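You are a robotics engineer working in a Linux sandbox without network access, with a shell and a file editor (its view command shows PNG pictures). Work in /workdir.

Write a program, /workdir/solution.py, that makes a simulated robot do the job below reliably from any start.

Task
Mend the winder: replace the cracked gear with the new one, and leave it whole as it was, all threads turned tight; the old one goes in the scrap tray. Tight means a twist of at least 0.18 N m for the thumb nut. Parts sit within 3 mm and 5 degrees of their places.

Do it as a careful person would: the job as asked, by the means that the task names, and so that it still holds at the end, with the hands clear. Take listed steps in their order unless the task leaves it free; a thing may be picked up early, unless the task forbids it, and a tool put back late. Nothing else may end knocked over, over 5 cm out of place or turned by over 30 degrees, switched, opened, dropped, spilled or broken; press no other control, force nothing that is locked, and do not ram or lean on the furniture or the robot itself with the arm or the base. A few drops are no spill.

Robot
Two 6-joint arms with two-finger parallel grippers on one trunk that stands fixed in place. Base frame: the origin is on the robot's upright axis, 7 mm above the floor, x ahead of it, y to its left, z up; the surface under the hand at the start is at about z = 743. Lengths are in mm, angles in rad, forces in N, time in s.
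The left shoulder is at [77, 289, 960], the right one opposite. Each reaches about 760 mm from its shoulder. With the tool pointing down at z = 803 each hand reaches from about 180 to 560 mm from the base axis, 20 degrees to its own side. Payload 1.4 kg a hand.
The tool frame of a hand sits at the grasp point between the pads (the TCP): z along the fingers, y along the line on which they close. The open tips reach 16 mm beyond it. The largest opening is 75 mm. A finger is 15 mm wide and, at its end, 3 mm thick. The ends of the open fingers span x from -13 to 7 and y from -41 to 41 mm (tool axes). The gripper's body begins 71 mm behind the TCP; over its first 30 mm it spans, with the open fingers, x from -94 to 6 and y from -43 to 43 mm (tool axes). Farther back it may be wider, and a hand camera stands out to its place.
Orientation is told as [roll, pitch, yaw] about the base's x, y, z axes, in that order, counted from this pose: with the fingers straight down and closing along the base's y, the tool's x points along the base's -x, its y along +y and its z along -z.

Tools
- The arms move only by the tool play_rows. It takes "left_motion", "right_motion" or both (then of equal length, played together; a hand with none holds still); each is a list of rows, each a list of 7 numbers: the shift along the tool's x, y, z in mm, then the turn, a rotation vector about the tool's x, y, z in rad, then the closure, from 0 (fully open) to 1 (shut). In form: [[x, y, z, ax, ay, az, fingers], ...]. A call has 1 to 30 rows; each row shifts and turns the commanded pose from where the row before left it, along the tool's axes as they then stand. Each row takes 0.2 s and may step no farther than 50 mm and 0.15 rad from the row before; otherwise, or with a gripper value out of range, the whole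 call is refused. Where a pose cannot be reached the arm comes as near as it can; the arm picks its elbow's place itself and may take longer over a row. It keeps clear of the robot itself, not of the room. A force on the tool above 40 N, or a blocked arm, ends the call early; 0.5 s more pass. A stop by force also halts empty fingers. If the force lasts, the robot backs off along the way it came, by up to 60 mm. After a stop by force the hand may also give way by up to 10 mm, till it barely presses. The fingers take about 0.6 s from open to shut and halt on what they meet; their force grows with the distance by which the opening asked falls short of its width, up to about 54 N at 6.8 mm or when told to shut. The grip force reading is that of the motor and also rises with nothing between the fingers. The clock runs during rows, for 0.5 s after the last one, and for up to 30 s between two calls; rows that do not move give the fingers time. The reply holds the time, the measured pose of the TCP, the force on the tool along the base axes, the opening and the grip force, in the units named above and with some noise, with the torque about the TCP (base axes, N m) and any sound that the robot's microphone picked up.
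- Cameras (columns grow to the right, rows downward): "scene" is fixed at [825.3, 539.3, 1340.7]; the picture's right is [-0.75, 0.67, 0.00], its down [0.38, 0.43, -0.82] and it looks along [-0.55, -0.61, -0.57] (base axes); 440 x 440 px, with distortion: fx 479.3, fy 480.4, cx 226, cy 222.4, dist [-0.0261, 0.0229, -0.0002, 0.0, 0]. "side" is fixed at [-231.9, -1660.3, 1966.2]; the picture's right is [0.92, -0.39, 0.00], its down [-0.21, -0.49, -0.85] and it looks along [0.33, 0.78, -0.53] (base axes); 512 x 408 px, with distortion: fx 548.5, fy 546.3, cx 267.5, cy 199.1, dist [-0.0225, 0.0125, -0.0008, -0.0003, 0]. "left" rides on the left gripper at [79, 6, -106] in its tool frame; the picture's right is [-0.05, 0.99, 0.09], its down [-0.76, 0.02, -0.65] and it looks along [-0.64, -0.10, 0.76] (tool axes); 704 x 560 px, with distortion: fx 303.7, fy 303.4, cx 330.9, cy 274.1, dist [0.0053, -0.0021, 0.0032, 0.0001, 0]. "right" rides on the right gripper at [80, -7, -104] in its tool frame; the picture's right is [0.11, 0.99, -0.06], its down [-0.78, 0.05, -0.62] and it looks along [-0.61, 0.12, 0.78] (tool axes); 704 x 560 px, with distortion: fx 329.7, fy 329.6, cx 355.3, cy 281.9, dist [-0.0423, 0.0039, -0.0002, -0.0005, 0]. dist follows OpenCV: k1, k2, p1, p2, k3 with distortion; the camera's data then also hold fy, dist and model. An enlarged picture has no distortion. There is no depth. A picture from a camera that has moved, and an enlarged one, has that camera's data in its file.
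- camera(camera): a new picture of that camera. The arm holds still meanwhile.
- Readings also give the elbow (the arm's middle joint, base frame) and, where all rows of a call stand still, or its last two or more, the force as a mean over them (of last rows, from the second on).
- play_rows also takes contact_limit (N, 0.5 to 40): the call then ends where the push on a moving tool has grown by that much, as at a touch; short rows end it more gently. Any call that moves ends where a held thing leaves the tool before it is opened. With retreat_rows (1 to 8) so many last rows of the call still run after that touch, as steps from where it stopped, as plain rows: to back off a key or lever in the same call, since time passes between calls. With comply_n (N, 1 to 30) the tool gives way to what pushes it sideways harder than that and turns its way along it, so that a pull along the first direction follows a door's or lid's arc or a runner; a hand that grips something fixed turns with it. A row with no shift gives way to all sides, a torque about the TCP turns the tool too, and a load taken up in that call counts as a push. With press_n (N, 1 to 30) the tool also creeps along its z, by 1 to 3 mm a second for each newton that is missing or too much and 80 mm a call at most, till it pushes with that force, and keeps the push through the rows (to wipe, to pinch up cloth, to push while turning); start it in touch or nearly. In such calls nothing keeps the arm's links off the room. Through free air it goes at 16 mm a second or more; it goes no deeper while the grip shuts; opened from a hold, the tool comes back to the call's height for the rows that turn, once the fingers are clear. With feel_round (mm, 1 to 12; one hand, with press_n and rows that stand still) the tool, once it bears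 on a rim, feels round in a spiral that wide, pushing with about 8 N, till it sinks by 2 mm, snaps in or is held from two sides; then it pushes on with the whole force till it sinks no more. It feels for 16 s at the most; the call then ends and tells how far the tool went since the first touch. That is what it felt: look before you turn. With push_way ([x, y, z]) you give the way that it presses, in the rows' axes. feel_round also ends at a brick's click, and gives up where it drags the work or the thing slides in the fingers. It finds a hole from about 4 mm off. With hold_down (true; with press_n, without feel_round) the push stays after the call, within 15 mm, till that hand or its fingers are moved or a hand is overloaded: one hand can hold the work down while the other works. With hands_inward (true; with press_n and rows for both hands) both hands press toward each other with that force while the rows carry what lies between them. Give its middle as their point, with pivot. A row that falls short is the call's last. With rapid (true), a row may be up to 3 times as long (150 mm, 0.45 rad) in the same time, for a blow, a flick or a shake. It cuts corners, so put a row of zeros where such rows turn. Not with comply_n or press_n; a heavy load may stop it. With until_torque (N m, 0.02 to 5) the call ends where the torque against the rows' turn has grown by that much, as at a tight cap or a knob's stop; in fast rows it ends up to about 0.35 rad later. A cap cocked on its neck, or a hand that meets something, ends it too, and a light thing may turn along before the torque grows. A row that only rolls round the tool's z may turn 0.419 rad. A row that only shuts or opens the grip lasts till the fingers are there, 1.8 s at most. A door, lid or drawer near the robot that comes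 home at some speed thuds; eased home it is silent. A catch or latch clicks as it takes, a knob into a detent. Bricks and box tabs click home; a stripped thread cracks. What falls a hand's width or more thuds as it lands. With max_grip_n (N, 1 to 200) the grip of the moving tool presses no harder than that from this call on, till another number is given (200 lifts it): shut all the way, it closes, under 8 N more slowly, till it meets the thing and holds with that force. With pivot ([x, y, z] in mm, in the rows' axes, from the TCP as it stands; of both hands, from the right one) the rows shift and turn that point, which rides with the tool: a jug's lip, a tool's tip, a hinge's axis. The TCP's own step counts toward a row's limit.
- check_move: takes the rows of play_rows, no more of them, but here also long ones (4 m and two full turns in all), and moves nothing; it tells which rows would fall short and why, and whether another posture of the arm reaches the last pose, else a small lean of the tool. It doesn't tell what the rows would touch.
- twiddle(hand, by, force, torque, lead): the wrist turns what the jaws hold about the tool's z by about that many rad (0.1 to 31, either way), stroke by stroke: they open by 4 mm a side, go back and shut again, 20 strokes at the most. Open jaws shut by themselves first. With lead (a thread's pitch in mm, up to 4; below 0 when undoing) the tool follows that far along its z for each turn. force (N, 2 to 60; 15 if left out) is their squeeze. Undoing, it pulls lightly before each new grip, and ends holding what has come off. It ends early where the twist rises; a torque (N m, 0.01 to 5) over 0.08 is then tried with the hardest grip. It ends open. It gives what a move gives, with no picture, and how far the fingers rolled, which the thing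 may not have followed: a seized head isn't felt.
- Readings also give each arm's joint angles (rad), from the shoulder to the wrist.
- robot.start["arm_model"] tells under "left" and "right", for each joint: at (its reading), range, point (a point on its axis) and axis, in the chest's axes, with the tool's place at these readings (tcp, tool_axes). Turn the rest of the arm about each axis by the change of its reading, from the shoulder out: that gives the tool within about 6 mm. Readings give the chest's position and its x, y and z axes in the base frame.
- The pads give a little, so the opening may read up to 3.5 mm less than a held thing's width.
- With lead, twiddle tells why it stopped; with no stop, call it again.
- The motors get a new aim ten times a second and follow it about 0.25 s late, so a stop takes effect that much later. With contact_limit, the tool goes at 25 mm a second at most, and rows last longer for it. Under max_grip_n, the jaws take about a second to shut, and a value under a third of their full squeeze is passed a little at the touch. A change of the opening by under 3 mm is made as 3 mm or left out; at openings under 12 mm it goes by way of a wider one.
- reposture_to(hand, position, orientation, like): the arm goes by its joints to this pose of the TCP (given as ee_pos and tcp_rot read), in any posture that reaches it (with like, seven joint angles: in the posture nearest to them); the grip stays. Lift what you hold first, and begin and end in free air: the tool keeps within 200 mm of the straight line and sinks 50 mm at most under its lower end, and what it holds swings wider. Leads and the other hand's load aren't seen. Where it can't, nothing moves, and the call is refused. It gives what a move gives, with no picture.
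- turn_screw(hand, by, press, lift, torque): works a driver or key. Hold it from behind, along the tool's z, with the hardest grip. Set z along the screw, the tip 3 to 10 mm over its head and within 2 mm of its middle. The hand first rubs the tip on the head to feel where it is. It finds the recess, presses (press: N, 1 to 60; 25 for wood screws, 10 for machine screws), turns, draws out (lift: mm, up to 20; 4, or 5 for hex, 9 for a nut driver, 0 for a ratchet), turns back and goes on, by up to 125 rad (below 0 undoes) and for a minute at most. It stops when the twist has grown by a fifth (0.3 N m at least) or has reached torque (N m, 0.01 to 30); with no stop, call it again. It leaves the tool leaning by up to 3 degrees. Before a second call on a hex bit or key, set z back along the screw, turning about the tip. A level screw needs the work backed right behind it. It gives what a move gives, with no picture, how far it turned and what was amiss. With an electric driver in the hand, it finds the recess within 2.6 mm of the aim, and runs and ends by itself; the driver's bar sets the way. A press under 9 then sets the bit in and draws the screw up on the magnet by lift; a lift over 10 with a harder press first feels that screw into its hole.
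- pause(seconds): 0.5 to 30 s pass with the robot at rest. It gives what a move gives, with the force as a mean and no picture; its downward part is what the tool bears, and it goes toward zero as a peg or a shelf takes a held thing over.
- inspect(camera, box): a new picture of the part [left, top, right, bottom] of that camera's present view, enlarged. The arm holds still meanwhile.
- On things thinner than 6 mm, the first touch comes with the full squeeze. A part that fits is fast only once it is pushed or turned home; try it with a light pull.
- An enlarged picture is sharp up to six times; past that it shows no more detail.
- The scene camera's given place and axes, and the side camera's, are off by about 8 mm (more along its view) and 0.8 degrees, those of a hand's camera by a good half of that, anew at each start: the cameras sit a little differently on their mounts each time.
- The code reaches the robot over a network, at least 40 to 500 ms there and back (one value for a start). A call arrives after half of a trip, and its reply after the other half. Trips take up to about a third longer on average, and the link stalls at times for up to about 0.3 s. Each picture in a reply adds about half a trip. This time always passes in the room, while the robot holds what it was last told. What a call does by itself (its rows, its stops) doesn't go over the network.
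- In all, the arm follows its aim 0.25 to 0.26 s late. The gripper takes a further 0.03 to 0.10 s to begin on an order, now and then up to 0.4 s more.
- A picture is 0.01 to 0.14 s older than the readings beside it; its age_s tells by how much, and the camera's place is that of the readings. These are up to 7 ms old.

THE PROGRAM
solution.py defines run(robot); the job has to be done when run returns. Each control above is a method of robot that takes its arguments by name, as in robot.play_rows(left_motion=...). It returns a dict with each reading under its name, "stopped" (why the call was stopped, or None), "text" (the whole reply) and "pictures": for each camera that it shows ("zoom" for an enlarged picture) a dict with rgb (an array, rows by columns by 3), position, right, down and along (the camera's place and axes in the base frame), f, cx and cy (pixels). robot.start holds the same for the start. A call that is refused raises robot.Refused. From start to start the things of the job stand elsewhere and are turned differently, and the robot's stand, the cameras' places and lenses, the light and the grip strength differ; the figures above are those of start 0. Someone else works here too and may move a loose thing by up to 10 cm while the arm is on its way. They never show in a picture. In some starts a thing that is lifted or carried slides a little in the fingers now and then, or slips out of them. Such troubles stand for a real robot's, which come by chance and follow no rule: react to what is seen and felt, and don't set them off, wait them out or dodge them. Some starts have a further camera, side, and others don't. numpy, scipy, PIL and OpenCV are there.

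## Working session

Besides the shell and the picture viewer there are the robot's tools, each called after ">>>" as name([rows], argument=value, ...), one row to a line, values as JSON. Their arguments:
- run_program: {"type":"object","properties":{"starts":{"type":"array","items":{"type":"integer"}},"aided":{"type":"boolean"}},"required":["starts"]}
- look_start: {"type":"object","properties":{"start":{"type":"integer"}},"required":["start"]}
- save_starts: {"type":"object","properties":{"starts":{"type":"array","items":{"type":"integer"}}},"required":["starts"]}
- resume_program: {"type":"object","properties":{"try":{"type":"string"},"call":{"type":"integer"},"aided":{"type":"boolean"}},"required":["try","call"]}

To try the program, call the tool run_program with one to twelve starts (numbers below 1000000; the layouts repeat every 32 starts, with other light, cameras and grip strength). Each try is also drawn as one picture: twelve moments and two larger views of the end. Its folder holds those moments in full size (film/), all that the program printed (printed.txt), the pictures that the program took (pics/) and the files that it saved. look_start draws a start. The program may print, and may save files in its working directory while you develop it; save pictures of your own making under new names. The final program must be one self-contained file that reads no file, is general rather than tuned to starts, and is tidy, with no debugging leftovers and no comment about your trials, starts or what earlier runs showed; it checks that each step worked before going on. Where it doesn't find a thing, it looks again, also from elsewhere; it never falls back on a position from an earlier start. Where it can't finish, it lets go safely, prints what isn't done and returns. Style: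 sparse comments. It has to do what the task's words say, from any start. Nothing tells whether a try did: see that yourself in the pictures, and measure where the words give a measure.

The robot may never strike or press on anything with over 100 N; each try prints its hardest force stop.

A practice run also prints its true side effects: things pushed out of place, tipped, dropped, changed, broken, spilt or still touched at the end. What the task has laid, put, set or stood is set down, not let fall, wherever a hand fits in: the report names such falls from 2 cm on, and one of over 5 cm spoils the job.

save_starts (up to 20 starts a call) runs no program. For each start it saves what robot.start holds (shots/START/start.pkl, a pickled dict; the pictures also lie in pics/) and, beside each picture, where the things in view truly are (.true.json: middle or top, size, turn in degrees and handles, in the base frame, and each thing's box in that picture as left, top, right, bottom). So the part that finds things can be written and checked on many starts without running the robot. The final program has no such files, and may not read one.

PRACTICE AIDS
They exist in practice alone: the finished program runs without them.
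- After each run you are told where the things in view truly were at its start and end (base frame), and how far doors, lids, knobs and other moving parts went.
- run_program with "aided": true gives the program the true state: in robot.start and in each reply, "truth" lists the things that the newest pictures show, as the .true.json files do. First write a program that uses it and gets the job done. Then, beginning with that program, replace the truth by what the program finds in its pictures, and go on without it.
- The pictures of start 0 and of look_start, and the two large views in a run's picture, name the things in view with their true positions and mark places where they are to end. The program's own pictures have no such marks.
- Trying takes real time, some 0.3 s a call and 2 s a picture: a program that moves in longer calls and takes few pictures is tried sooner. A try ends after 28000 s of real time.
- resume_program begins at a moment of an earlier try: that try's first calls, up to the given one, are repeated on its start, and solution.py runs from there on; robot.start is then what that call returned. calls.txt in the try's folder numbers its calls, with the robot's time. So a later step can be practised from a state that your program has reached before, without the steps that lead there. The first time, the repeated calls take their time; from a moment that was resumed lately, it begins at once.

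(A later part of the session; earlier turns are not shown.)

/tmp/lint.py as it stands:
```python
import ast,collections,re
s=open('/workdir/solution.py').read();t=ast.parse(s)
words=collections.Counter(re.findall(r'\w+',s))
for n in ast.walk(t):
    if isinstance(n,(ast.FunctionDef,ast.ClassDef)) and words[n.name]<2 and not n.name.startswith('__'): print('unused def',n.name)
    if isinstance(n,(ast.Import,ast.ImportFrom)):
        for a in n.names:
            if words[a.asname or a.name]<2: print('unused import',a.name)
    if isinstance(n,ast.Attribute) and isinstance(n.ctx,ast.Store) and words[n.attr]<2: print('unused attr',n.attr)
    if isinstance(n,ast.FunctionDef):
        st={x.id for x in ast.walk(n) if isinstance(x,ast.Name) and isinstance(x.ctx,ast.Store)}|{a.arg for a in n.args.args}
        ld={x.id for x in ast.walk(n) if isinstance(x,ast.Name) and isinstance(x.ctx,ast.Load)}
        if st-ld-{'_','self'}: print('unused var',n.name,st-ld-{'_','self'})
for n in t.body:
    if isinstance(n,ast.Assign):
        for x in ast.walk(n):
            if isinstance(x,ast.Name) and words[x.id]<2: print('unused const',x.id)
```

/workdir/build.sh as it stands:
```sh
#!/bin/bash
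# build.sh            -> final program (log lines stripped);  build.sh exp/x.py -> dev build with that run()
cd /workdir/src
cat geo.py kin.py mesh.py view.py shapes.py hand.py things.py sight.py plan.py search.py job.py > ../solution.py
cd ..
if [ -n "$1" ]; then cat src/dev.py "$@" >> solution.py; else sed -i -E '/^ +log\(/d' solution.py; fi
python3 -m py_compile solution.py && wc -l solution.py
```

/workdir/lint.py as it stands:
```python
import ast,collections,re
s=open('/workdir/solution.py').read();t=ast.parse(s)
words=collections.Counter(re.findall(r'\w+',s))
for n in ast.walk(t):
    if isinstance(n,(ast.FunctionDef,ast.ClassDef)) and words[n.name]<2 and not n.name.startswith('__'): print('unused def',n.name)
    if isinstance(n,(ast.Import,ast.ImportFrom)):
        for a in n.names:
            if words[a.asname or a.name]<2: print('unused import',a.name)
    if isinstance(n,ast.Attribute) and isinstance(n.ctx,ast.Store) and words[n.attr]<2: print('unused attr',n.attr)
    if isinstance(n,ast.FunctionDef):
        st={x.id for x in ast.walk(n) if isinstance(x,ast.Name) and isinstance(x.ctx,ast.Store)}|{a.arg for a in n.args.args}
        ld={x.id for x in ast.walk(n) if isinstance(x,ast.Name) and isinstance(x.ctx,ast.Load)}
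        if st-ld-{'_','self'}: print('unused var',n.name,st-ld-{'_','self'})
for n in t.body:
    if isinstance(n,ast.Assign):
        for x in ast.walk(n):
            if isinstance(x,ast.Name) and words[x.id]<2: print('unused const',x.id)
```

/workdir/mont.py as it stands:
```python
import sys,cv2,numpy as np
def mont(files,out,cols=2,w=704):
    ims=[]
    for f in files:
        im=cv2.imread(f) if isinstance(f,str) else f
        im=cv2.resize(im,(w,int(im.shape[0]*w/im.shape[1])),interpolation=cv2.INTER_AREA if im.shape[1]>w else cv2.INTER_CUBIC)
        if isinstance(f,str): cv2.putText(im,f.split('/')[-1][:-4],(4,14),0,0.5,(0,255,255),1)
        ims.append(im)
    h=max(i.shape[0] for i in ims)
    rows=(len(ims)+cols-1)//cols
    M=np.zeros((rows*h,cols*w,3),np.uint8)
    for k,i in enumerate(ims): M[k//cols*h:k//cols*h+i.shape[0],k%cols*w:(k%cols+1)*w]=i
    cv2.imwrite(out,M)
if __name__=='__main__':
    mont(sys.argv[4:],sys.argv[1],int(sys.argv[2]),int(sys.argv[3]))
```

```bash
cd /workdir && ./build.sh && ./py lint.py; for d in runs/047_*; do echo == $d; grep -E "MOUNT|LOOK|REC|MISHAP|DONE|FAILED|recognise" $d/log.txt | cut -c1-170 | head -24; done
```

```text
2079 solution.py
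== runs/047_*grep: runs/047_*/log.txt: No such file or directory
```

```bash
cd /workdir && ls -d runs/04[6-9]* | tail -4; for d in runs/048_*; do echo == $d; grep -E "MOUNT|LOOK|REC|MISHAP|DONE|FAILED|recognise" $d/log.txt | cut -c1-170 | head -24; done
```

```text
runs/046_start1046
runs/046_start1048
runs/048_start1041
runs/048_start230
== runs/048_start1041
[2] MOUNT left True [-1.4 1.42 7.53 -0.11 0.03 0.39] [272.4 30.8 1005.6] yaw -25.3 tilt 178.6
[5] MOUNT left True [-1.91 1.15 7.29 -0.28 0.25 0.25] [330.6 29.6 1005.1] yaw -80.3 tilt 176.1
[8] MOUNT left True [-1.87 1.13 7.12 -0.32 0.24 0.28] [331. 30.4 1004.7] yaw -105.9 tilt 173.5
[11] MOUNT left True [-1.83 1.22 7.17 -0.26 0.21 0.25] [380.6 31. 1004.3] yaw -71.8 tilt 170.9
[14] MOUNT right True [5.38 0.65 -22.77 -0.21 0.01 0.05] [282.8 -277.1 1000.9] yaw 112.9 tilt 178.8
[17] MOUNT right True [5.46 0.75 -22.75 -0.17 -0.03 0.09] [346.1 -278.3 997.5] yaw 129.5 tilt 179.0
[20] MOUNT right True [5.47 0.7 -22.86 -0.2 -0.03 0.08] [343.8 -277.9 997.5] yaw 131.8 tilt 179.2
[23] MOUNT right True [5.6 0.71 -23. -0.21 -0.1 0.09] [395.5 -276.8 994.2] yaw 150.7 tilt 179.4
[26] LOOK left winder True W 0.71 [-18.5 4.3 -3.6 0.6 2.8 0.1] [0. 0. 0.] y0.0 t0.0 TRUE [442 -159 757] y-79 t0
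[27] LOOK left winder True W 0.72 [-0.1 0. -0. 0. 0. -0. ] [0. 0. 0.] y0.0 t0.0 TRUE [442 -159 757] y-79 t0
[29] LOOK right winder True W 0.71 [-9.8 -11. 2.6 -1.3 -1.2 -0.7] [0. 0. 0.] y0.0 t0.0 TRUE [442 -159 757] y-79 t0
[38] LOOK left winder True W 0.70 [2. 1. -0.5 -0.1 0. 0.2] [0. 0. 0.] y0.0 t0.0 TRUE [442 -159 757] y-79 t0
[42] recognise scrap tray 0.87 True [-298.5 7.1 -1.8] y-169.7 t0.3 TRUE [-297 8 0] y11 t0
[42] REC scrap tray True [-207. 8. 0.] M 0.87 75
[43] REC new gear False [0. -101. -0.] M 0.08 75
[45] REC new gear False [104. -107. -0.] M 0.05 79
[47] REC new gear False [-154. -78. -0.] M 0.02 82
[49] REC new gear False [152. -135. -0.] M 0.07 86
[51] REC new gear False [-233. -98. -0.] M 0.02 90
[59] LOOK right winder True W 0.72 [-1.8 2.6 -0.3 0.2 0.1 0.2] [0. 0. 0.] y0.0 t0.0 TRUE [442 -159 757] y-79 t0
[62] recognise new gear 0.54 True [195. 18.4 0.7] y91.1 t0.2 TRUE [194 19 0] y40 t0
[63] REC new gear True [177. 14. -0.] M 0.54 110
[65] LOOK right winder True W 0.46 [-2. -0.7 -2.3 0. -0.1 0.1] [0. 0. 0.] y0.0 t0.0 TRUE [442 -159 757] y-79 t0
[69] LOOK left winder True W 0.72 [1.3 -2.1 2.5 -0.2 -0.1 -0.1] [0. 0. 0.] y0.0 t0.0 TRUE [442 -159 757] y-79 t0
== runs/048_start230
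[2] MOUNT left True [-2.06 -2.61 3.01 -0.03 -0.06 -0.08] [292.8 160.4 1021.3] yaw -105.0 tilt 179.3
[5] MOUNT left True [-1.99 -2.63 3.03 -0.03 -0.09 -0.08] [351. 159.5 1019.7] yaw -75.0 tilt 176.8
[8] MOUNT left True [-1.98 -2.58 2.97 -0.03 -0.1 -0.08] [348.8 161.9 1019. ] yaw -80.4 tilt 175.3
[11] MOUNT left True [-2.05 -2.56 2.88 -0.03 -0.06 -0.07] [394.7 161.7 1017. ] yaw -52.5 tilt 173.4
[14] MOUNT right True [-2.67 -4.78 15.35 -0.11 -0.38 -0.29] [309.7 -113.7 993.6] yaw -154.4 tilt 178.6
[17] MOUNT right True [-2.78 -4.57 15.21 -0. -0.34 -0.3 ] [368.2 -113.3 993.3] yaw 84.1 tilt 177.2
[20] MOUNT right True [-2.78 -4.63 15.26 -0.03 -0.34 -0.31] [366.1 -113.3 990.6] yaw 27.9 tilt 177.9
[23] MOUNT right True [-2.76 -4.73 15.2 -0.08 -0.35 -0.34] [416.1 -112.9 990.4] yaw 46.2 tilt 175.3
[26] LOOK left winder False W 0.35 [-27.4 35.3 -0.5 1. -1.6 0.6] [0. 0. 0.] y0.0 t0.0 TRUE [471 57 748] y-42 t0
[28] LOOK right winder True W 0.72 [2.5 -11.5 -4.5 -1.8 -0.4 -0.1] [0. 0. 0.] y0.0 t0.0 TRUE [471 57 748] y-42 t0
[29] LOOK left winder True W 0.79 [9.2 -13.6 6.5 -0.4 -2.2 -3.7] [0. 0. 0.] y0.0 t0.0 TRUE [471 57 748] y-42 t0
[31] LOOK right winder True W 0.71 [-0. -0. -0. -0. -0. -0.] [0. 0. 0.] y0.0 t0.0 TRUE [471 57 748] y-42 t0
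[40] LOOK left winder True W 0.73 [0.7 1.4 1.7 -0.2 -0.2 0.2] [0. 0. 0.] y0.0 t0.0 TRUE [471 57 748] y-42 t0
[43] recognise scrap tray 0.87 True [-219.7 19.6 0.9] y-172.3 t0.2 TRUE [-219 18 0] y8 t0
[43] REC scrap tray True [-150. 42. -0.] M 0.87 88
[45] REC new gear False [-116. 70. -0.] M 0.07 91
[46] REC new gear False [-145. -39. 0.] M 0.06 92
[47] REC new gear False [-211. 97. -0.] M 0.09 93
[48] REC new gear False [-191. 240. 0.] M 0.13 94
[50] REC new gear False [-290. 57. 0.] M 0.10 98
[58] LOOK right winder True W 0.72 [-1. -0.9 -0.1 0. 0.1 0.1] [0. 0. 0.] y0.0 t0.0 TRUE [471 57 748] y-42 t0
[62] recognise new gear 0.59 True [208.7 -26.2 1.1] y57.9 t0.2 TRUE [210 -26 0] y7 t0
[63] REC new gear True [214. -24. -0.] M 0.59 121
[65] LOOK right winder True W 0.69 [-0.7 -1.6 -0.1 0.1 0.1 0.1] [0. 0. 0.] y0.0 t0.0 TRUE [471 57 748] y-42 t0
```

```bash
cd /workdir && ./build.sh && ./py lint.py; cp solution.py old/final42.py; grep -cE "log\(|truth|pickle|open\(f" solution.py
```

```text
2079 solution.py
1
```

>>> run_program(starts=[1041,1050,1051,1052,1053,1054,1055,1056,1057,1058,1059,1060])

```text
start 1041: the program ran to its end; ended at 1555 s after 665 calls; force stops 0; side effects: none; picture: runs/049_start1041/film.png
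truly, at the start (base frame, mm): wool winder base middle [442.0, -159.0, 803.0], turned -79.0 degrees; large gear middle [437.0, -132.0, 794.0], turned -79.0 degrees; new gear middle [498.0, -346.0, 774.0], turned -39.0 degrees; gear bridge middle [442.0, -159.0, 794.0], turned -79.0 degrees; crank middle [437.0, -132.0, 819.0], turned -79.0 degrees; winding cone middle [453.0, -212.0, 843.0], turned -79.0 degrees; thumb nut middle [422.0, -59.0, 808.0], turned -79.0 degrees; cracked gear middle [456.0, -212.0, 794.0], turned -79.0 degrees; scrap tray top [393.0, 134.0, 761.0], turned -68.0 degrees; scrap tray middle [393.0, 134.0, 771.0], turned -68.0 degrees; leaflet middle [633.0, -141.0, 890.0], turned -78.0 degrees; pen cap middle [570.0, -479.0, 764.0], turned -57.0 degrees; fabric swatch middle [542.0, 272.0, 758.0], its own corners [[451.0, 297.0, 758.0], [475.0, 212.0, 758.0], [630.0, 249.0, 758.0], [606.0, 334.0, 758.0]], 100% lying open; felt pen middle [622.0, -445.0, 763.0], turned -57.0 degrees
truly, at the end (base frame, mm): wool winder base middle [442.0, -158.0, 803.0], turned -79.0 degrees; large gear middle [436.0, -132.0, 794.0], turned -79.0 degrees; new gear middle [453.0, -212.0, 794.0], turned -78.0 degrees; gear bridge middle [441.0, -159.0, 794.0], turned -79.0 degrees; crank middle [436.0, -131.0, 819.0], turned -78.0 degrees; winding cone middle [453.0, -212.0, 843.0], turned -78.0 degrees; thumb nut middle [421.0, -58.0, 808.0], turned 19.0 degrees; scrap tray top [393.0, 134.0, 761.0], turned -68.0 degrees; fabric swatch middle [514.0, 398.0, 759.0], its own corners [[428.0, 437.0, 758.0], [439.0, 349.0, 759.0], [597.0, 362.0, 758.0], [587.0, 449.0, 758.0]], 100% lying open; scrap tray middle [393.0, 134.0, 771.0], turned -68.0 degrees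; fabric swatch middle [542.0, 272.0, 758.0], its own corners [[451.0, 297.0, 758.0], [475.0, 212.0, 758.0], [630.0, 249.0, 758.0], [606.0, 334.0, 758.0]], 100% lying open; pen cap middle [570.0, -479.0, 765.0], turned -57.0 degrees; ruler middle [546.0, 601.0, 759.0], turned 13.0 degrees; felt pen middle [622.0, -445.0, 763.0], turned -57.0 degrees; leaflet middle [633.0, -141.0, 890.0], turned -78.0 degrees; tailor chalk middle [671.0, 431.0, 761.0], turned -5.0 degrees
truly, parts that move: thread tension dial turns from 0 (shut) to 110 (open) degrees: 41.1 at the start, 41.1 to 41.1 on the way, 41.1 at the end; thread take-up lever slides from 0 (shut) to 34 (open) mm: 0 at the start, 0 to 0 on the way, 0 at the end; stitch length dial turns from 0 (shut) to 200 (open) degrees: 100 at the start, 100 to 100 on the way, 100 at the end; reverse lever slides from 0 (shut) to 20 (open) mm: -0 at the start, -0 to -0 on the way, -0 at the end; stitch selector dial turns from 0 (shut) to 180 (open) degrees: 60 at the start, 60 to 60 on the way, 60 at the end; sewing pedal turns from 0 (shut) to 12 (open) degrees: -0 at the start, -0 to -0 on the way, -0 at the end; needle position dial turns from 0 (shut) to 48 (open) degrees: 24 at the start, 24 to 24 on the way, 24 at the end
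The winder is mended and the cracked gear lies in the scrap tray.

start 1050: the program ran to its end; ended at 1623 s after 696 calls; force stops 0; side effects: none; picture: runs/049_start1050/film.png
truly, at the start (base frame, mm): wool winder base middle [446.0, -108.0, 792.0], turned -35.0 degrees; large gear middle [424.0, -92.0, 783.0], turned -35.0 degrees; new gear middle [625.0, -210.0, 763.0], turned -35.0 degrees; gear bridge middle [446.0, -108.0, 783.0], turned -35.0 degrees; crank middle [424.0, -92.0, 808.0], turned -35.0 degrees; winding cone middle [491.0, -139.0, 832.0], turned -35.0 degrees; thumb nut middle [362.0, -49.0, 797.0], turned -35.0 degrees; cracked gear middle [493.0, -136.0, 783.0], turned -35.0 degrees; scrap tray top [298.0, 163.0, 750.0], turned -46.0 degrees; scrap tray middle [298.0, 163.0, 760.0], turned -46.0 degrees; leaflet middle [612.0, 44.0, 879.0], turned -53.0 degrees; thread take-up lever middle [635.0, 205.0, 1018.0], slid to 0.0 (shut 0.0, open 34.0); bobbin middle [519.0, 284.0, 756.0], turned -53.0 degrees; fabric swatch middle [359.0, 383.0, 747.0], its own corners [[266.0, 369.0, 747.0], [323.0, 301.0, 747.0], [449.0, 399.0, 747.0], [391.0, 466.0, 747.0]], 100% lying open; empty bobbin middle [491.0, 323.0, 756.0], turned -53.0 degrees; empty bobbin middle [462.0, 361.0, 756.0], turned -53.0 degrees
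truly, at the end (base frame, mm): wool winder base middle [446.0, -107.0, 792.0], turned -35.0 degrees; large gear middle [424.0, -92.0, 783.0], turned -35.0 degrees; new gear middle [491.0, -139.0, 783.0], turned -35.0 degrees; gear bridge middle [446.0, -107.0, 783.0], turned -35.0 degrees; crank middle [424.0, -92.0, 808.0], turned -36.0 degrees; winding cone middle [491.0, -138.0, 832.0], turned -35.0 degrees; thumb nut middle [363.0, -48.0, 797.0], turned 79.0 degrees; cracked gear middle [301.0, 162.0, 767.0], turned 0.0 degrees; scrap tray top [298.0, 163.0, 750.0], turned -46.0 degrees; fabric swatch middle [359.0, 383.0, 747.0], its own corners [[266.0, 369.0, 747.0], [323.0, 301.0, 747.0], [449.0, 399.0, 747.0], [391.0, 466.0, 747.0]], 100% lying open; fabric swatch middle [281.0, 487.0, 748.0], its own corners [[187.0, 487.0, 747.0], [233.0, 411.0, 748.0], [372.0, 489.0, 747.0], [327.0, 563.0, 747.0]], 100% lying open; empty bobbin middle [462.0, 361.0, 756.0], turned -53.0 degrees; bobbin middle [495.0, 387.0, 756.0], turned -53.0 degrees; empty bobbin middle [491.0, 323.0, 756.0], turned -53.0 degrees; scrap tray middle [298.0, 163.0, 760.0], turned -46.0 degrees; bobbin tray middle [508.0, 335.0, 752.0], turned -53.0 degrees
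truly, parts that move: thread take-up lever slides from 0 (shut) to 34 (open) mm: 0 at the start, 0 to 0 on the way, 0 at the end; thread tension dial turns from 0 (shut) to 110 (open) degrees: 41.1 at the start, 41.1 to 41.1 on the way, 41.1 at the end; accessory drawer slides from 0 (shut) to 95 (open) mm: 0 at the start, 0 to 0 on the way, 0 at the end; stitch length dial turns from 0 (shut) to 200 (open) degrees: 100 at the start, 100 to 100 on the way, 100 at the end
The winder is mended and the cracked gear lies in the scrap tray.

start 1051: the program ran to its end; ended at 1348 s after 620 calls; force stops 0; side effects: none; picture: runs/049_start1051/film.png
truly, at the start (base frame, mm): wool winder base middle [455.0, -22.0, 796.0], turned -95.0 degrees; large gear middle [457.0, 5.0, 787.0], turned -95.0 degrees; new gear middle [543.0, -242.0, 767.0], turned -83.0 degrees; gear bridge middle [455.0, -22.0, 788.0], turned -95.0 degrees; crank middle [457.0, 5.0, 813.0], turned -95.0 degrees; winding cone middle [450.0, -77.0, 837.0], turned -95.0 degrees; thumb nut middle [464.0, 79.0, 802.0], turned -95.0 degrees; cracked gear middle [453.0, -77.0, 787.0], turned -95.0 degrees; scrap tray top [524.0, 225.0, 755.0], turned -135.0 degrees; scrap tray middle [524.0, 225.0, 765.0], turned -135.0 degrees; leaflet middle [701.0, -56.0, 884.0], turned -90.0 degrees; felt pen middle [609.0, -361.0, 757.0], turned -34.0 degrees; pen cap middle [575.0, -411.0, 758.0], turned -34.0 degrees
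truly, at the end (base frame, mm): wool winder base middle [455.0, -22.0, 796.0], turned -95.0 degrees; large gear middle [457.0, 5.0, 787.0], turned -94.0 degrees; new gear middle [450.0, -76.0, 787.0], turned -96.0 degrees; gear bridge middle [455.0, -21.0, 788.0], turned -95.0 degrees; crank middle [457.0, 5.0, 813.0], turned -94.0 degrees; winding cone middle [450.0, -76.0, 837.0], turned -95.0 degrees; thumb nut middle [464.0, 80.0, 802.0], turned 23.0 degrees; cracked gear middle [524.0, 226.0, 771.0], turned -45.0 degrees; scrap tray top [524.0, 225.0, 755.0], turned -135.0 degrees; scrap tray middle [524.0, 225.0, 765.0], turned -135.0 degrees; pen cap middle [575.0, -411.0, 758.0], turned -34.0 degrees; felt pen middle [609.0, -361.0, 757.0], turned -34.0 degrees
truly, parts that move: stitch length dial turns from 0 (shut) to 200 (open) degrees: 100 at the start, 100 to 100 on the way, 100 at the end; stitch width dial turns from 0 (shut) to 88 (open) degrees: 0 at the start, 0 to 0 on the way, 0 at the end; power switch slides from 0 (shut) to 9 (open) mm: -0 at the start, -0 to -0 on the way, -0 at the end; needle position dial turns from 0 (shut) to 48 (open) degrees: 24 at the start, 24 to 24 on the way, 24 at the end; thread tension dial turns from 0 (shut) to 110 (open) degrees: 41.1 at the start, 41.1 to 41.1 on the way, 41.1 at the end; sewing pedal turns from 0 (shut) to 12 (open) degrees: -0 at the start, -0 to -0 on the way, -0 at the end
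The winder is mended and the cracked gear lies in the scrap tray.

start 1052: the program ran to its end; ended at 1358 s after 608 calls; force stops 0; side effects: none; picture: runs/049_start1052/film.png
truly, at the start (base frame, mm): wool winder base middle [425.0, 144.0, 790.0], turned -35.0 degrees; large gear middle [403.0, 159.0, 781.0], turned -35.0 degrees; new gear middle [606.0, 2.0, 761.0], turned -73.0 degrees; gear bridge middle [425.0, 144.0, 782.0], turned -35.0 degrees; crank middle [403.0, 159.0, 807.0], turned -35.0 degrees; winding cone middle [471.0, 112.0, 831.0], turned -35.0 degrees; thumb nut middle [341.0, 201.0, 796.0], turned -35.0 degrees; cracked gear middle [472.0, 115.0, 781.0], turned -35.0 degrees; scrap tray top [231.0, 245.0, 749.0], turned -20.0 degrees; scrap tray middle [231.0, 245.0, 759.0], turned -20.0 degrees; thread tension dial middle [582.0, 432.0, 1015.0], turned to 41.1 degrees (shut 0.0, open 110.0); bobbin middle [397.0, 472.0, 755.0], turned -31.0 degrees; empty bobbin middle [356.0, 497.0, 755.0], turned -31.0 degrees; leaflet middle [572.0, 284.0, 878.0], turned -31.0 degrees; empty bobbin middle [315.0, 522.0, 755.0], turned -31.0 degrees; bobbin tray middle [368.0, 515.0, 751.0], turned -31.0 degrees
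truly, at the end (base frame, mm): wool winder base middle [425.0, 144.0, 790.0], turned -35.0 degrees; large gear middle [403.0, 159.0, 781.0], turned -36.0 degrees; new gear middle [470.0, 113.0, 781.0], turned -34.0 degrees; gear bridge middle [424.0, 144.0, 782.0], turned -35.0 degrees; crank middle [403.0, 159.0, 807.0], turned -36.0 degrees; winding cone middle [470.0, 112.0, 831.0], turned -35.0 degrees; thumb nut middle [341.0, 202.0, 796.0], turned 120.0 degrees; cracked gear middle [251.0, 250.0, 765.0], turned -65.0 degrees; scrap tray top [231.0, 245.0, 749.0], turned -20.0 degrees; empty bobbin middle [356.0, 497.0, 755.0], turned -31.0 degrees; scrap tray middle [231.0, 245.0, 759.0], turned -20.0 degrees; empty bobbin middle [315.0, 522.0, 755.0], turned -31.0 degrees; bobbin middle [397.0, 472.0, 755.0], turned -31.0 degrees; fabric swatch middle [211.0, 504.0, 745.0], its own corners [[131.0, 455.0, 745.0], [209.0, 414.0, 745.0], [289.0, 552.0, 745.0], [211.0, 593.0, 745.0]], 100% lying open; bobbin tray middle [368.0, 515.0, 751.0], turned -31.0 degrees; bobbin middle [378.0, 533.0, 755.0], turned -31.0 degrees
truly, parts that move: thread tension dial turns from 0 (shut) to 110 (open) degrees: 41.1 at the start, 41.1 to 41.1 on the way, 41.1 at the end; thread take-up lever slides from 0 (shut) to 34 (open) mm: 0 at the start, 0 to 0 on the way, 0 at the end; stitch length dial turns from 0 (shut) to 200 (open) degrees: 100 at the start, 100 to 100 on the way, 100 at the end; stitch selector dial turns from 0 (shut) to 180 (open) degrees: 60 at the start, 60 to 60 on the way, 60 at the end; needle position dial turns from 0 (shut) to 48 (open) degrees: 24 at the start, 24 to 24 on the way, 24 at the end; stitch width dial turns from 0 (shut) to 88 (open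) degrees: 0 at the start, 0 to 0 on the way, 0 at the end; sewing pedal turns from 0 (shut) to 12 (open) degrees: -0 at the start, -0 to -0 on the way, -0 at the end
The winder is mended and the cracked gear lies in the scrap tray.

start 1053: the program ran to its end; ended at 1341 s after 630 calls; force stops 0; side effects: none; picture: runs/049_start1053/film.png
truly, at the start (base frame, mm): wool winder base middle [484.0, -79.0, 790.0], turned -73.0 degrees; large gear middle [476.0, -53.0, 781.0], turned -73.0 degrees; new gear middle [551.0, -230.0, 761.0], turned -71.0 degrees; gear bridge middle [484.0, -79.0, 782.0], turned -73.0 degrees; crank middle [476.0, -53.0, 807.0], turned -73.0 degrees; winding cone middle [500.0, -131.0, 831.0], turned -73.0 degrees; thumb nut middle [454.0, 19.0, 796.0], turned -73.0 degrees; cracked gear middle [504.0, -130.0, 781.0], turned -73.0 degrees; scrap tray top [487.0, 244.0, 749.0], turned -79.0 degrees; scrap tray middle [487.0, 244.0, 759.0], turned -79.0 degrees
truly, at the end (base frame, mm): wool winder base middle [484.0, -78.0, 790.0], turned -73.0 degrees; large gear middle [476.0, -53.0, 781.0], turned -73.0 degrees; new gear middle [501.0, -131.0, 781.0], turned -73.0 degrees; gear bridge middle [484.0, -79.0, 782.0], turned -73.0 degrees; crank middle [476.0, -53.0, 807.0], turned -73.0 degrees; winding cone middle [501.0, -131.0, 831.0], turned -73.0 degrees; thumb nut middle [454.0, 19.0, 796.0], turned 42.0 degrees; cracked gear middle [488.0, 246.0, 765.0], turned -35.0 degrees; scrap tray top [487.0, 244.0, 749.0], turned -79.0 degrees; scrap tray middle [487.0, 244.0, 759.0], turned -79.0 degrees; fabric swatch middle [617.0, 401.0, 745.0], its own corners [[526.0, 426.0, 745.0], [551.0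, 341.0, 745.0], [706.0, 379.0, 745.0], [680.0, 464.0, 745.0]], 100% lying open; fabric swatch middle [588.0, 527.0, 746.0], its own corners [[502.0, 565.0, 746.0], [514.0, 478.0, 747.0], [672.0, 492.0, 745.0], [661.0, 579.0, 745.0]], 100% lying open
truly, parts that move: thread take-up lever slides from 0 (shut) to 34 (open) mm: 0 at the start, 0 to 0 on the way, 0 at the end; thread tension dial turns from 0 (shut) to 110 (open) degrees: 41.1 at the start, 41.1 to 41.1 on the way, 41.1 at the end; stitch selector dial turns from 0 (shut) to 180 (open) degrees: 60 at the start, 60 to 60 on the way, 60 at the end; stitch length dial turns from 0 (shut) to 200 (open) degrees: 100 at the start, 100 to 100 on the way, 100 at the end; reverse lever slides from 0 (shut) to 20 (open) mm: -0 at the start, -0 to -0 on the way, -0 at the end; sewing pedal turns from 0 (shut) to 12 (open) degrees: -0 at the start, -0 to -0 on the way, -0 at the end
The winder is mended and the cracked gear lies in the scrap tray.

start 1054: the program ran to its end; ended at 1392 s after 625 calls; force stops 0; side effects: none; picture: runs/049_start1054/film.png
truly, at the start (base frame, mm): wool winder base middle [383.0, -125.0, 787.0], turned -60.0 degrees; large gear middle [370.0, -101.0, 778.0], turned -60.0 degrees; new gear middle [493.0, -337.0, 758.0], turned -66.0 degrees; gear bridge middle [383.0, -125.0, 779.0], turned -60.0 degrees; crank middle [370.0, -101.0, 804.0], turned -60.0 degrees; winding cone middle [410.0, -172.0, 828.0], turned -60.0 degrees; thumb nut middle [333.0, -36.0, 793.0], turned -60.0 degrees; cracked gear middle [413.0, -171.0, 778.0], turned -60.0 degrees; scrap tray top [286.0, 138.0, 746.0], turned -75.0 degrees; scrap tray middle [286.0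, 138.0, 756.0], turned -75.0 degrees; leaflet middle [577.0, -18.0, 874.0], turned -59.0 degrees; bobbin middle [509.0, 230.0, 752.0], turned -59.0 degrees; empty bobbin middle [484.0, 271.0, 752.0], turned -59.0 degrees; fabric swatch middle [359.0, 344.0, 742.0], its own corners [[265.0, 339.0, 742.0], [315.0, 266.0, 742.0], [450.0, 351.0, 742.0], [399.0, 424.0, 742.0]], 100% lying open; empty bobbin middle [459.0, 312.0, 752.0], turned -59.0 degrees; bobbin tray middle [502.0, 281.0, 748.0], turned -59.0 degrees
truly, at the end (base frame, mm): wool winder base middle [383.0, -124.0, 787.0], turned -61.0 degrees; large gear middle [369.0, -100.0, 778.0], turned -61.0 degrees; new gear middle [410.0, -172.0, 778.0], turned -60.0 degrees; gear bridge middle [383.0, -124.0, 779.0], turned -61.0 degrees; crank middle [369.0, -100.0, 804.0], turned -60.0 degrees; winding cone middle [410.0, -171.0, 828.0], turned -60.0 degrees; thumb nut middle [333.0, -35.0, 793.0], turned 47.0 degrees; cracked gear middle [288.0, 140.0, 762.0], turned -29.0 degrees; scrap tray top [286.0, 138.0, 746.0], turned -75.0 degrees; fabric swatch middle [292.0, 455.0, 743.0], its own corners [[198.0, 464.0, 743.0], [237.0, 385.0, 744.0], [383.0, 448.0, 742.0], [345.0, 526.0, 742.0]], 100% lying open; fabric swatch middle [359.0, 344.0, 742.0], its own corners [[265.0, 339.0, 742.0], [315.0, 266.0, 742.0], [450.0, 351.0, 742.0], [399.0, 424.0, 742.0]], 100% lying open; empty bobbin middle [459.0, 312.0, 752.0], turned -59.0 degrees; bobbin middle [495.0, 334.0, 752.0], turned -59.0 degrees; empty bobbin middle [484.0, 271.0, 752.0], turned -59.0 degrees; scrap tray middle [286.0, 138.0, 756.0], turned -75.0 degrees; thimble middle [522.0, 416.0, 752.0], turned -45.0 degrees
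truly, parts that move: sewing pedal turns from 0 (shut) to 12 (open) degrees: -0 at the start, -0 to -0 on the way, -0 at the end
The winder is mended and the cracked gear lies in the scrap tray.

start 1055: the program ran to its end; ended at 1391 s after 628 calls; force stops 0; side effects: none; picture: runs/049_start1055/film.png
truly, at the start (base frame, mm): wool winder base middle [409.0, -70.0, 805.0], turned -62.0 degrees; large gear middle [396.0, -46.0, 796.0], turned -62.0 degrees; new gear middle [566.0, -261.0, 776.0], turned -68.0 degrees; gear bridge middle [409.0, -70.0, 797.0], turned -62.0 degrees; crank middle [396.0, -47.0, 822.0], turned -62.0 degrees; winding cone middle [434.0, -119.0, 846.0], turned -62.0 degrees; thumb nut middle [360.0, 20.0, 811.0], turned -62.0 degrees; cracked gear middle [437.0, -117.0, 796.0], turned -62.0 degrees; scrap tray top [292.0, 226.0, 764.0], turned -51.0 degrees; scrap tray middle [292.0, 226.0, 774.0], turned -51.0 degrees; fabric swatch middle [423.0, 378.0, 760.0], its own corners [[330.0, 369.0, 760.0], [383.0, 298.0, 760.0], [514.0, 388.0, 760.0], [461.0, 459.0, 760.0]], 100% lying open; leaflet middle [655.0, 25.0, 892.0], turned -57.0 degrees; empty bobbin middle [551.0, 310.0, 770.0], turned -57.0 degrees; bobbin middle [578.0, 270.0, 770.0], turned -57.0 degrees; empty bobbin middle [525.0, 350.0, 770.0], turned -57.0 degrees
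truly, at the end (base frame, mm): wool winder base middle [409.0, -69.0, 805.0], turned -62.0 degrees; large gear middle [397.0, -45.0, 796.0], turned -62.0 degrees; new gear middle [435.0, -118.0, 796.0], turned -62.0 degrees; gear bridge middle [409.0, -69.0, 797.0], turned -62.0 degrees; crank middle [397.0, -45.0, 822.0], turned -62.0 degrees; winding cone middle [435.0, -117.0, 846.0], turned -62.0 degrees; thumb nut middle [361.0, 21.0, 811.0], turned 28.0 degrees; scrap tray top [292.0, 226.0, 764.0], turned -51.0 degrees; fabric swatch middle [352.0, 486.0, 761.0], its own corners [[259.0, 492.0, 761.0], [300.0, 414.0, 762.0], [443.0, 483.0, 760.0], [402.0, 560.0, 760.0]], 100% lying open; fabric swatch middle [423.0, 378.0, 760.0], its own corners [[330.0, 369.0, 760.0], [383.0, 298.0, 760.0], [514.0, 388.0, 760.0], [461.0, 459.0, 760.0]], 100% lying open; scrap tray middle [292.0, 226.0, 774.0], turned -51.0 degrees; empty bobbin middle [525.0, 350.0, 770.0], turned -57.0 degrees; thimble middle [514.0, 504.0, 770.0], turned -20.0 degrees; bobbin middle [560.0, 373.0, 770.0], turned -57.0 degrees; empty bobbin middle [551.0, 310.0, 770.0], turned -57.0 degrees; bobbin tray middle [569.0, 321.0, 766.0], turned -57.0 degrees
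truly, parts that move: thread tension dial turns from 0 (shut) to 110 (open) degrees: 41.1 at the start, 41.1 to 41.1 on the way, 41.1 at the end; needle position dial turns from 0 (shut) to 48 (open) degrees: 24 at the start, 24 to 24 on the way, 24 at the end; feed dog slides from -3 (shut) to 3 (open) mm: -0 at the start, -0 to -0 on the way, -0 at the end; stitch length dial turns from 0 (shut) to 200 (open) degrees: 100 at the start, 100 to 100 on the way, 100 at the end
The winder is mended and the cracked gear lies in the scrap tray.

start 1056: the program ran to its end; ended at 1370 s after 570 calls; force stops 0; side effects: none; picture: runs/049_start1056/film.png
truly, at the start (base frame, mm): wool winder base middle [425.0, -14.0, 786.0], turned -75.0 degrees; large gear middle [418.0, 13.0, 777.0], turned -75.0 degrees; new gear middle [520.0, -218.0, 757.0], turned -104.0 degrees; gear bridge middle [425.0, -14.0, 777.0], turned -75.0 degrees; crank middle [418.0, 12.0, 802.0], turned -75.0 degrees; winding cone middle [439.0, -67.0, 826.0], turned -75.0 degrees; thumb nut middle [399.0, 85.0, 791.0], turned -75.0 degrees; cracked gear middle [442.0, -66.0, 777.0], turned -75.0 degrees; scrap tray top [442.0, 270.0, 744.0], turned -85.0 degrees; scrap tray middle [442.0, 270.0, 754.0], turned -85.0 degrees; leaflet middle [659.0, 37.0, 873.0], turned -79.0 degrees; pen cap middle [578.0, -317.0, 747.0], turned -46.0 degrees; felt pen middle [622.0, -275.0, 746.0], turned -46.0 degrees
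truly, at the end (base frame, mm): wool winder base middle [425.0, -13.0, 786.0], turned -75.0 degrees; large gear middle [418.0, 13.0, 777.0], turned -75.0 degrees; new gear middle [439.0, -66.0, 777.0], turned -75.0 degrees; gear bridge middle [424.0, -13.0, 777.0], turned -76.0 degrees; crank middle [418.0, 13.0, 802.0], turned -75.0 degrees; winding cone middle [439.0, -65.0, 826.0], turned -75.0 degrees; thumb nut middle [399.0, 86.0, 791.0], turned 41.0 degrees; cracked gear middle [443.0, 272.0, 761.0], turned -40.0 degrees; scrap tray top [442.0, 270.0, 744.0], turned -85.0 degrees; scrap tray middle [442.0, 270.0, 754.0], turned -85.0 degrees; pen cap middle [578.0, -317.0, 747.0], turned -46.0 degrees; fabric swatch middle [576.0, 452.0, 741.0], its own corners [[486.0, 479.0, 741.0], [509.0, 393.0, 741.0], [664.0, 428.0, 741.0], [641.0, 513.0, 741.0]], 100% lying open; fabric swatch middle [550.0, 579.0, 742.0], its own corners [[465.0, 619.0, 741.0], [475.0, 531.0, 742.0], [633.0, 541.0, 741.0], [624.0, 628.0, 741.0]], 100% lying open; felt pen middle [622.0, -275.0, 746.0], turned -46.0 degrees; empty bobbin middle [660.0, 388.0, 750.0], turned -79.0 degrees; empty bobbin middle [669.0, 341.0, 750.0], turned -79.0 degrees
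truly, parts that move: stitch length dial turns from 0 (shut) to 200 (open) degrees: 100 at the start, 100 to 100 on the way, 100 at the end; sewing pedal turns from 0 (shut) to 12 (open) degrees: -0 at the start, -0 to -0 on the way, -0 at the end; thread tension dial turns from 0 (shut) to 110 (open) degrees: 41.1 at the start, 41.1 to 41.1 on the way, 41.1 at the end; needle position dial turns from 0 (shut) to 48 (open) degrees: 24 at the start, 24 to 24 on the way, 24 at the end; stitch width dial turns from 0 (shut) to 88 (open) degrees: 0 at the start, 0 to 0 on the way, 0 at the end; power switch slides from 0 (shut) to 9 (open) mm: -0 at the start, -0 to -0 on the way, -0 at the end
The winder is mended and the cracked gear lies in the scrap tray.

start 1057: the program ran to its end; ended at 1407 s after 607 calls; force stops 0; side effects: none; picture: runs/049_start1057/film.png
truly, at the start (base frame, mm): wool winder base middle [452.0, -223.0, 794.0], turned -68.0 degrees; large gear middle [442.0, -198.0, 785.0], turned -68.0 degrees; new gear middle [547.0, -363.0, 765.0], turned -84.0 degrees; gear bridge middle [452.0, -223.0, 785.0], turned -68.0 degrees; crank middle [441.0, -198.0, 810.0], turned -68.0 degrees; winding cone middle [472.0, -274.0, 834.0], turned -68.0 degrees; thumb nut middle [413.0, -129.0, 799.0], turned -68.0 degrees; cracked gear middle [475.0, -273.0, 785.0], turned -68.0 degrees; scrap tray top [306.0, 84.0, 752.0], turned -57.0 degrees; fabric swatch middle [298.0, 377.0, 750.0], its own corners [[204.0, 380.0, 749.0], [248.0, 303.0, 750.0], [389.0, 375.0, 749.0], [347.0, 451.0, 749.0]], 100% lying open; fabric swatch middle [372.0, 270.0, 749.0], its own corners [[279.0, 259.0, 749.0], [334.0, 190.0, 749.0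], [462.0, 283.0, 749.0], [408.0, 352.0, 749.0]], 100% lying open; empty bobbin middle [475.0, 245.0, 758.0], turned -55.0 degrees; tailor chalk middle [421.0, 439.0, 752.0], turned 7.0 degrees; thimble middle [506.0, 354.0, 759.0], turned -26.0 degrees; bobbin middle [509.0, 269.0, 758.0], turned -55.0 degrees; empty bobbin middle [502.0, 205.0, 758.0], turned -55.0 degrees
truly, at the end (base frame, mm): wool winder base middle [451.0, -222.0, 794.0], turned -68.0 degrees; large gear middle [441.0, -198.0, 785.0], turned -68.0 degrees; new gear middle [472.0, -273.0, 785.0], turned -67.0 degrees; gear bridge middle [451.0, -223.0, 785.0], turned -68.0 degrees; crank middle [441.0, -198.0, 810.0], turned -68.0 degrees; winding cone middle [473.0, -273.0, 834.0], turned -67.0 degrees; thumb nut middle [413.0, -128.0, 799.0], turned 34.0 degrees; scrap tray top [306.0, 84.0, 752.0], turned -57.0 degrees; fabric swatch middle [298.0, 377.0, 750.0], its own corners [[204.0, 380.0, 749.0], [248.0, 303.0, 750.0], [389.0, 375.0, 749.0], [347.0, 451.0, 749.0]], 100% lying open; tailor chalk middle [288.0, 519.0, 752.0], turned -44.0 degrees; fabric swatch middle [372.0, 270.0, 749.0], its own corners [[279.0, 259.0, 749.0], [334.0, 190.0, 749.0], [462.0, 283.0, 749.0], [408.0, 352.0, 749.0]], 100% lying open; tailor chalk middle [421.0, 439.0, 752.0], turned 7.0 degrees; ruler middle [261.0, 573.0, 750.0], turned 35.0 degrees; thimble middle [506.0, 354.0, 759.0], turned -26.0 degrees; empty bobbin middle [475.0, 245.0, 758.0], turned -55.0 degrees; thread spool middle [417.0, 578.0, 761.0], turned -57.0 degrees
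truly, parts that move: thread take-up lever slides from 0 (shut) to 34 (open) mm: 0 at the start, 0 to 0 on the way, 0 at the end; bobbin cover slides from 0 (shut) to 32 (open) mm: 0 at the start, 0 to 0 on the way, 0 at the end; thread tension dial turns from 0 (shut) to 110 (open) degrees: 41.1 at the start, 41.1 to 41.1 on the way, 41.1 at the end
The winder is mended and the cracked gear lies in the scrap tray.

start 1058: the program ran to its end; ended at 1401 s after 657 calls; force stops 0; side effects: none; picture: runs/049_start1058/film.png
truly, at the start (base frame, mm): wool winder base middle [476.0, -54.0, 794.0], turned -84.0 degrees; large gear middle [473.0, -27.0, 785.0], turned -84.0 degrees; new gear middle [521.0, -261.0, 765.0], turned -74.0 degrees; gear bridge middle [476.0, -54.0, 786.0], turned -84.0 degrees; crank middle [473.0, -27.0, 811.0], turned -84.0 degrees; winding cone middle [482.0, -109.0, 835.0], turned -84.0 degrees; thumb nut middle [466.0, 47.0, 800.0], turned -84.0 degrees; cracked gear middle [485.0, -108.0, 785.0], turned -84.0 degrees; scrap tray top [516.0, 230.0, 753.0], turned -90.0 degrees; scrap tray middle [516.0, 230.0, 763.0], turned -90.0 degrees; leaflet middle [706.0, -85.0, 881.0], turned -90.0 degrees
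truly, at the end (base frame, mm): wool winder base middle [476.0, -53.0, 794.0], turned -84.0 degrees; large gear middle [473.0, -26.0, 785.0], turned -85.0 degrees; new gear middle [481.0, -108.0, 785.0], turned -83.0 degrees; gear bridge middle [476.0, -53.0, 786.0], turned -84.0 degrees; crank middle [473.0, -26.0, 811.0], turned -84.0 degrees; winding cone middle [482.0, -107.0, 835.0], turned -83.0 degrees; thumb nut middle [466.0, 48.0, 800.0], turned 29.0 degrees; cracked gear middle [516.0, 231.0, 769.0], turned -45.0 degrees; scrap tray top [516.0, 230.0, 753.0], turned -90.0 degrees; scrap tray middle [516.0, 230.0, 763.0], turned -90.0 degrees; felt pen middle [645.0, -428.0, 755.0], turned 7.0 degrees; pen cap middle [653.0, -489.0, 756.0], turned 7.0 degrees
truly, parts that move: stitch length dial turns from 0 (shut) to 200 (open) degrees: 100 at the start, 100 to 100 on the way, 100 at the end; stitch selector dial turns from 0 (shut) to 180 (open) degrees: 60 at the start, 60 to 60 on the way, 60 at the end; stitch width dial turns from 0 (shut) to 88 (open) degrees: 0 at the start, 0 to 0 on the way, 0 at the end; needle position dial turns from 0 (shut) to 48 (open) degrees: 24 at the start, 24 to 24 on the way, 24 at the end; bobbin cover slides from 0 (shut) to 32 (open) mm: 0 at the start, 0 to 0 on the way, 0 at the end; thread tension dial turns from 0 (shut) to 110 (open) degrees: 41.1 at the start, 41.1 to 41.1 on the way, 41.1 at the end; sewing pedal turns from 0 (shut) to 12 (open) degrees: -0 at the start, -0 to -0 on the way, -0 at the end; power switch slides from 0 (shut) to 9 (open) mm: -0 at the start, -0 to -0 on the way, -0 at the end
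The winder is mended and the cracked gear lies in the scrap tray.

start 1059: the program ran to its end; ended at 1482 s after 645 calls; force stops 0; side effects: none; picture: runs/049_start1059/film.png
truly, at the start (base frame, mm): wool winder base middle [509.0, -54.0, 805.0], turned -72.0 degrees; large gear middle [501.0, -28.0, 796.0], turned -72.0 degrees; new gear middle [613.0, -299.0, 776.0], turned -94.0 degrees; gear bridge middle [509.0, -54.0, 796.0], turned -72.0 degrees; crank middle [501.0, -28.0, 821.0], turned -72.0 degrees; winding cone middle [526.0, -106.0, 845.0], turned -72.0 degrees; thumb nut middle [478.0, 43.0, 810.0], turned -72.0 degrees; cracked gear middle [529.0, -105.0, 796.0], turned -72.0 degrees; scrap tray top [495.0, 217.0, 763.0], turned -53.0 degrees; scrap tray middle [495.0, 217.0, 773.0], turned -53.0 degrees
truly, at the end (base frame, mm): wool winder base middle [509.0, -53.0, 805.0], turned -72.0 degrees; large gear middle [501.0, -28.0, 796.0], turned -72.0 degrees; new gear middle [526.0, -106.0, 796.0], turned -72.0 degrees; gear bridge middle [510.0, -53.0, 796.0], turned -72.0 degrees; crank middle [501.0, -28.0, 821.0], turned -72.0 degrees; winding cone middle [527.0, -106.0, 845.0], turned -72.0 degrees; thumb nut middle [478.0, 44.0, 810.0], turned 52.0 degrees; cracked gear middle [495.0, 218.0, 780.0], turned -53.0 degrees; scrap tray top [495.0, 217.0, 763.0], turned -53.0 degrees; scrap tray middle [495.0, 217.0, 773.0], turned -53.0 degrees; fabric swatch middle [646.0, 465.0, 761.0], its own corners [[561.0, 505.0, 760.0], [571.0, 417.0, 761.0], [730.0, 428.0, 760.0], [720.0, 515.0, 760.0]], 100% lying open; fabric swatch middle [673.0, 338.0, 760.0], its own corners [[583.0, 365.0, 760.0],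 [606.0, 279.0, 760.0], [761.0, 315.0, 760.0], [738.0, 400.0, 760.0]], 100% lying open
truly, parts that move: stitch length dial turns from 0 (shut) to 200 (open) degrees: 100 at the start, 100 to 100 on the way, 100 at the end; stitch selector dial turns from 0 (shut) to 180 (open) degrees: 60 at the start, 60 to 60 on the way, 60 at the end; needle position dial turns from 0 (shut) to 48 (open) degrees: 24 at the start, 24 to 24 on the way, 24 at the end; thread tension dial turns from 0 (shut) to 110 (open) degrees: 41.1 at the start, 41.1 to 41.1 on the way, 41.1 at the end; sewing pedal turns from 0 (shut) to 12 (open) degrees: -0 at the start, -0 to -0 on the way, -0 at the end; bobbin cover slides from 0 (shut) to 32 (open) mm: 0 at the start, 0 to 0 on the way, 0 at the end
The winder is mended and the cracked gear lies in the scrap tray.

start 1060: the program ran to its end; ended at 1443 s after 669 calls; force stops 0; side effects: none; picture: runs/049_start1060/film.png
truly, at the start (base frame, mm): wool winder base middle [446.0, -27.0, 804.0], turned -45.0 degrees; large gear middle [427.0, -8.0, 795.0], turned -45.0 degrees; new gear middle [687.0, -202.0, 775.0], turned -46.0 degrees; gear bridge middle [446.0, -27.0, 796.0], turned -45.0 degrees; crank middle [426.0, -8.0, 821.0], turned -45.0 degrees; winding cone middle [484.0, -66.0, 845.0], turned -45.0 degrees; thumb nut middle [374.0, 45.0, 810.0], turned -45.0 degrees; cracked gear middle [487.0, -64.0, 795.0], turned -45.0 degrees; scrap tray top [316.0, 164.0, 763.0], turned -41.0 degrees; scrap tray middle [316.0, 164.0, 773.0], turned -41.0 degrees; fabric swatch middle [352.0, 380.0, 759.0], its own corners [[262.0, 353.0, 759.0], [328.0, 294.0, 759.0], [439.0, 408.0, 759.0],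 [373.0, 467.0, 759.0]], 100% lying open; empty bobbin middle [491.0, 337.0, 769.0], turned -46.0 degrees; bobbin middle [524.0, 303.0, 769.0], turned -46.0 degrees; empty bobbin middle [457.0, 372.0, 769.0], turned -46.0 degrees; leaflet middle [647.0, 78.0, 891.0], turned -46.0 degrees; bobbin tray middle [506.0, 352.0, 765.0], turned -46.0 degrees
truly, at the end (base frame, mm): wool winder base middle [446.0, -27.0, 804.0], turned -45.0 degrees; large gear middle [427.0, -8.0, 795.0], turned -45.0 degrees; new gear middle [485.0, -66.0, 795.0], turned -45.0 degrees; gear bridge middle [445.0, -27.0, 796.0], turned -45.0 degrees; crank middle [427.0, -9.0, 821.0], turned -45.0 degrees; winding cone middle [485.0, -66.0, 845.0], turned -45.0 degrees; thumb nut middle [375.0, 46.0, 810.0], turned 6.0 degrees; cracked gear middle [318.0, 164.0, 779.0], turned 5.0 degrees; scrap tray top [316.0, 164.0, 763.0], turned -41.0 degrees; fabric swatch middle [352.0, 380.0, 759.0], its own corners [[262.0, 353.0, 759.0], [328.0, 294.0, 759.0], [439.0, 408.0, 759.0], [373.0, 467.0, 759.0]], 100% lying open; fabric swatch middle [261.0, 472.0, 760.0], its own corners [[168.0, 460.0, 760.0], [224.0, 391.0, 761.0], [351.0, 486.0, 760.0], [296.0, 554.0, 759.0]], 100% lying open; empty bobbin middle [457.0, 372.0, 769.0], turned -46.0 degrees; tailor chalk middle [361.0, 562.0, 762.0], turned 13.0 degrees; bobbin middle [487.0, 402.0, 769.0], turned -46.0 degrees; empty bobbin middle [491.0, 337.0, 769.0], turned -46.0 degrees; scrap tray middle [316.0, 164.0, 773.0], turned -41.0 degrees
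truly, parts that move: bobbin cover slides from 0 (shut) to 32 (open) mm: 0 at the start, 0 to 0 on the way, 0 at the end
The winder is mended and the cracked gear lies in the scrap tray.
```

```bash
cd /workdir; grep -nE "log\(|truth|pickle|open\(f" solution.py; F=""; for s in 1041 1055 1057; do F="$F $(ls runs/049_start$s/pics/*.png | sort -V | tail -7 | head -4)"; done; ./py mont.py /tmp/m.png 4 380 $F; F=""; for d in runs/049_*; do F="$F $(ls $d/pics/*.png | sort -V | tail -3 | head -1)"; done; ./py mont.py /tmp/m2.png 4 440 $F; for d in runs/049_*; do echo $d $(grep -c " camera" $d/calls.txt) $(grep " camera" $d/calls.txt | cut -d' ' -f1 | tr '\n' ' '); done
```

```text
1286:    return np.log(view.colours(uv) + 20), (free > 0.99) & (P[..., 2] > 50)
runs/049_start1041 7 7 10 12 21 43 49 53
runs/049_start1050 8 7 10 12 21 38 45 49 357
runs/049_start1051 7 7 10 12 21 42 49 53
runs/049_start1052 7 7 10 12 21 39 46 50
runs/049_start1053 8 7 10 12 21 41 47 51 286
runs/049_start1054 8 7 10 12 21 42 48 52 289
runs/049_start1055 7 7 10 12 21 44 51 55
runs/049_start1056 7 7 10 12 21 38 44 48
runs/049_start1057 7 7 8 12 21 39 46 50
runs/049_start1058 7 7 10 12 21 45 51 55
runs/049_start1059 9 7 10 12 21 34 46 50 54 59
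runs/049_start1060 8 7 10 12 21 37 46 50 54
```

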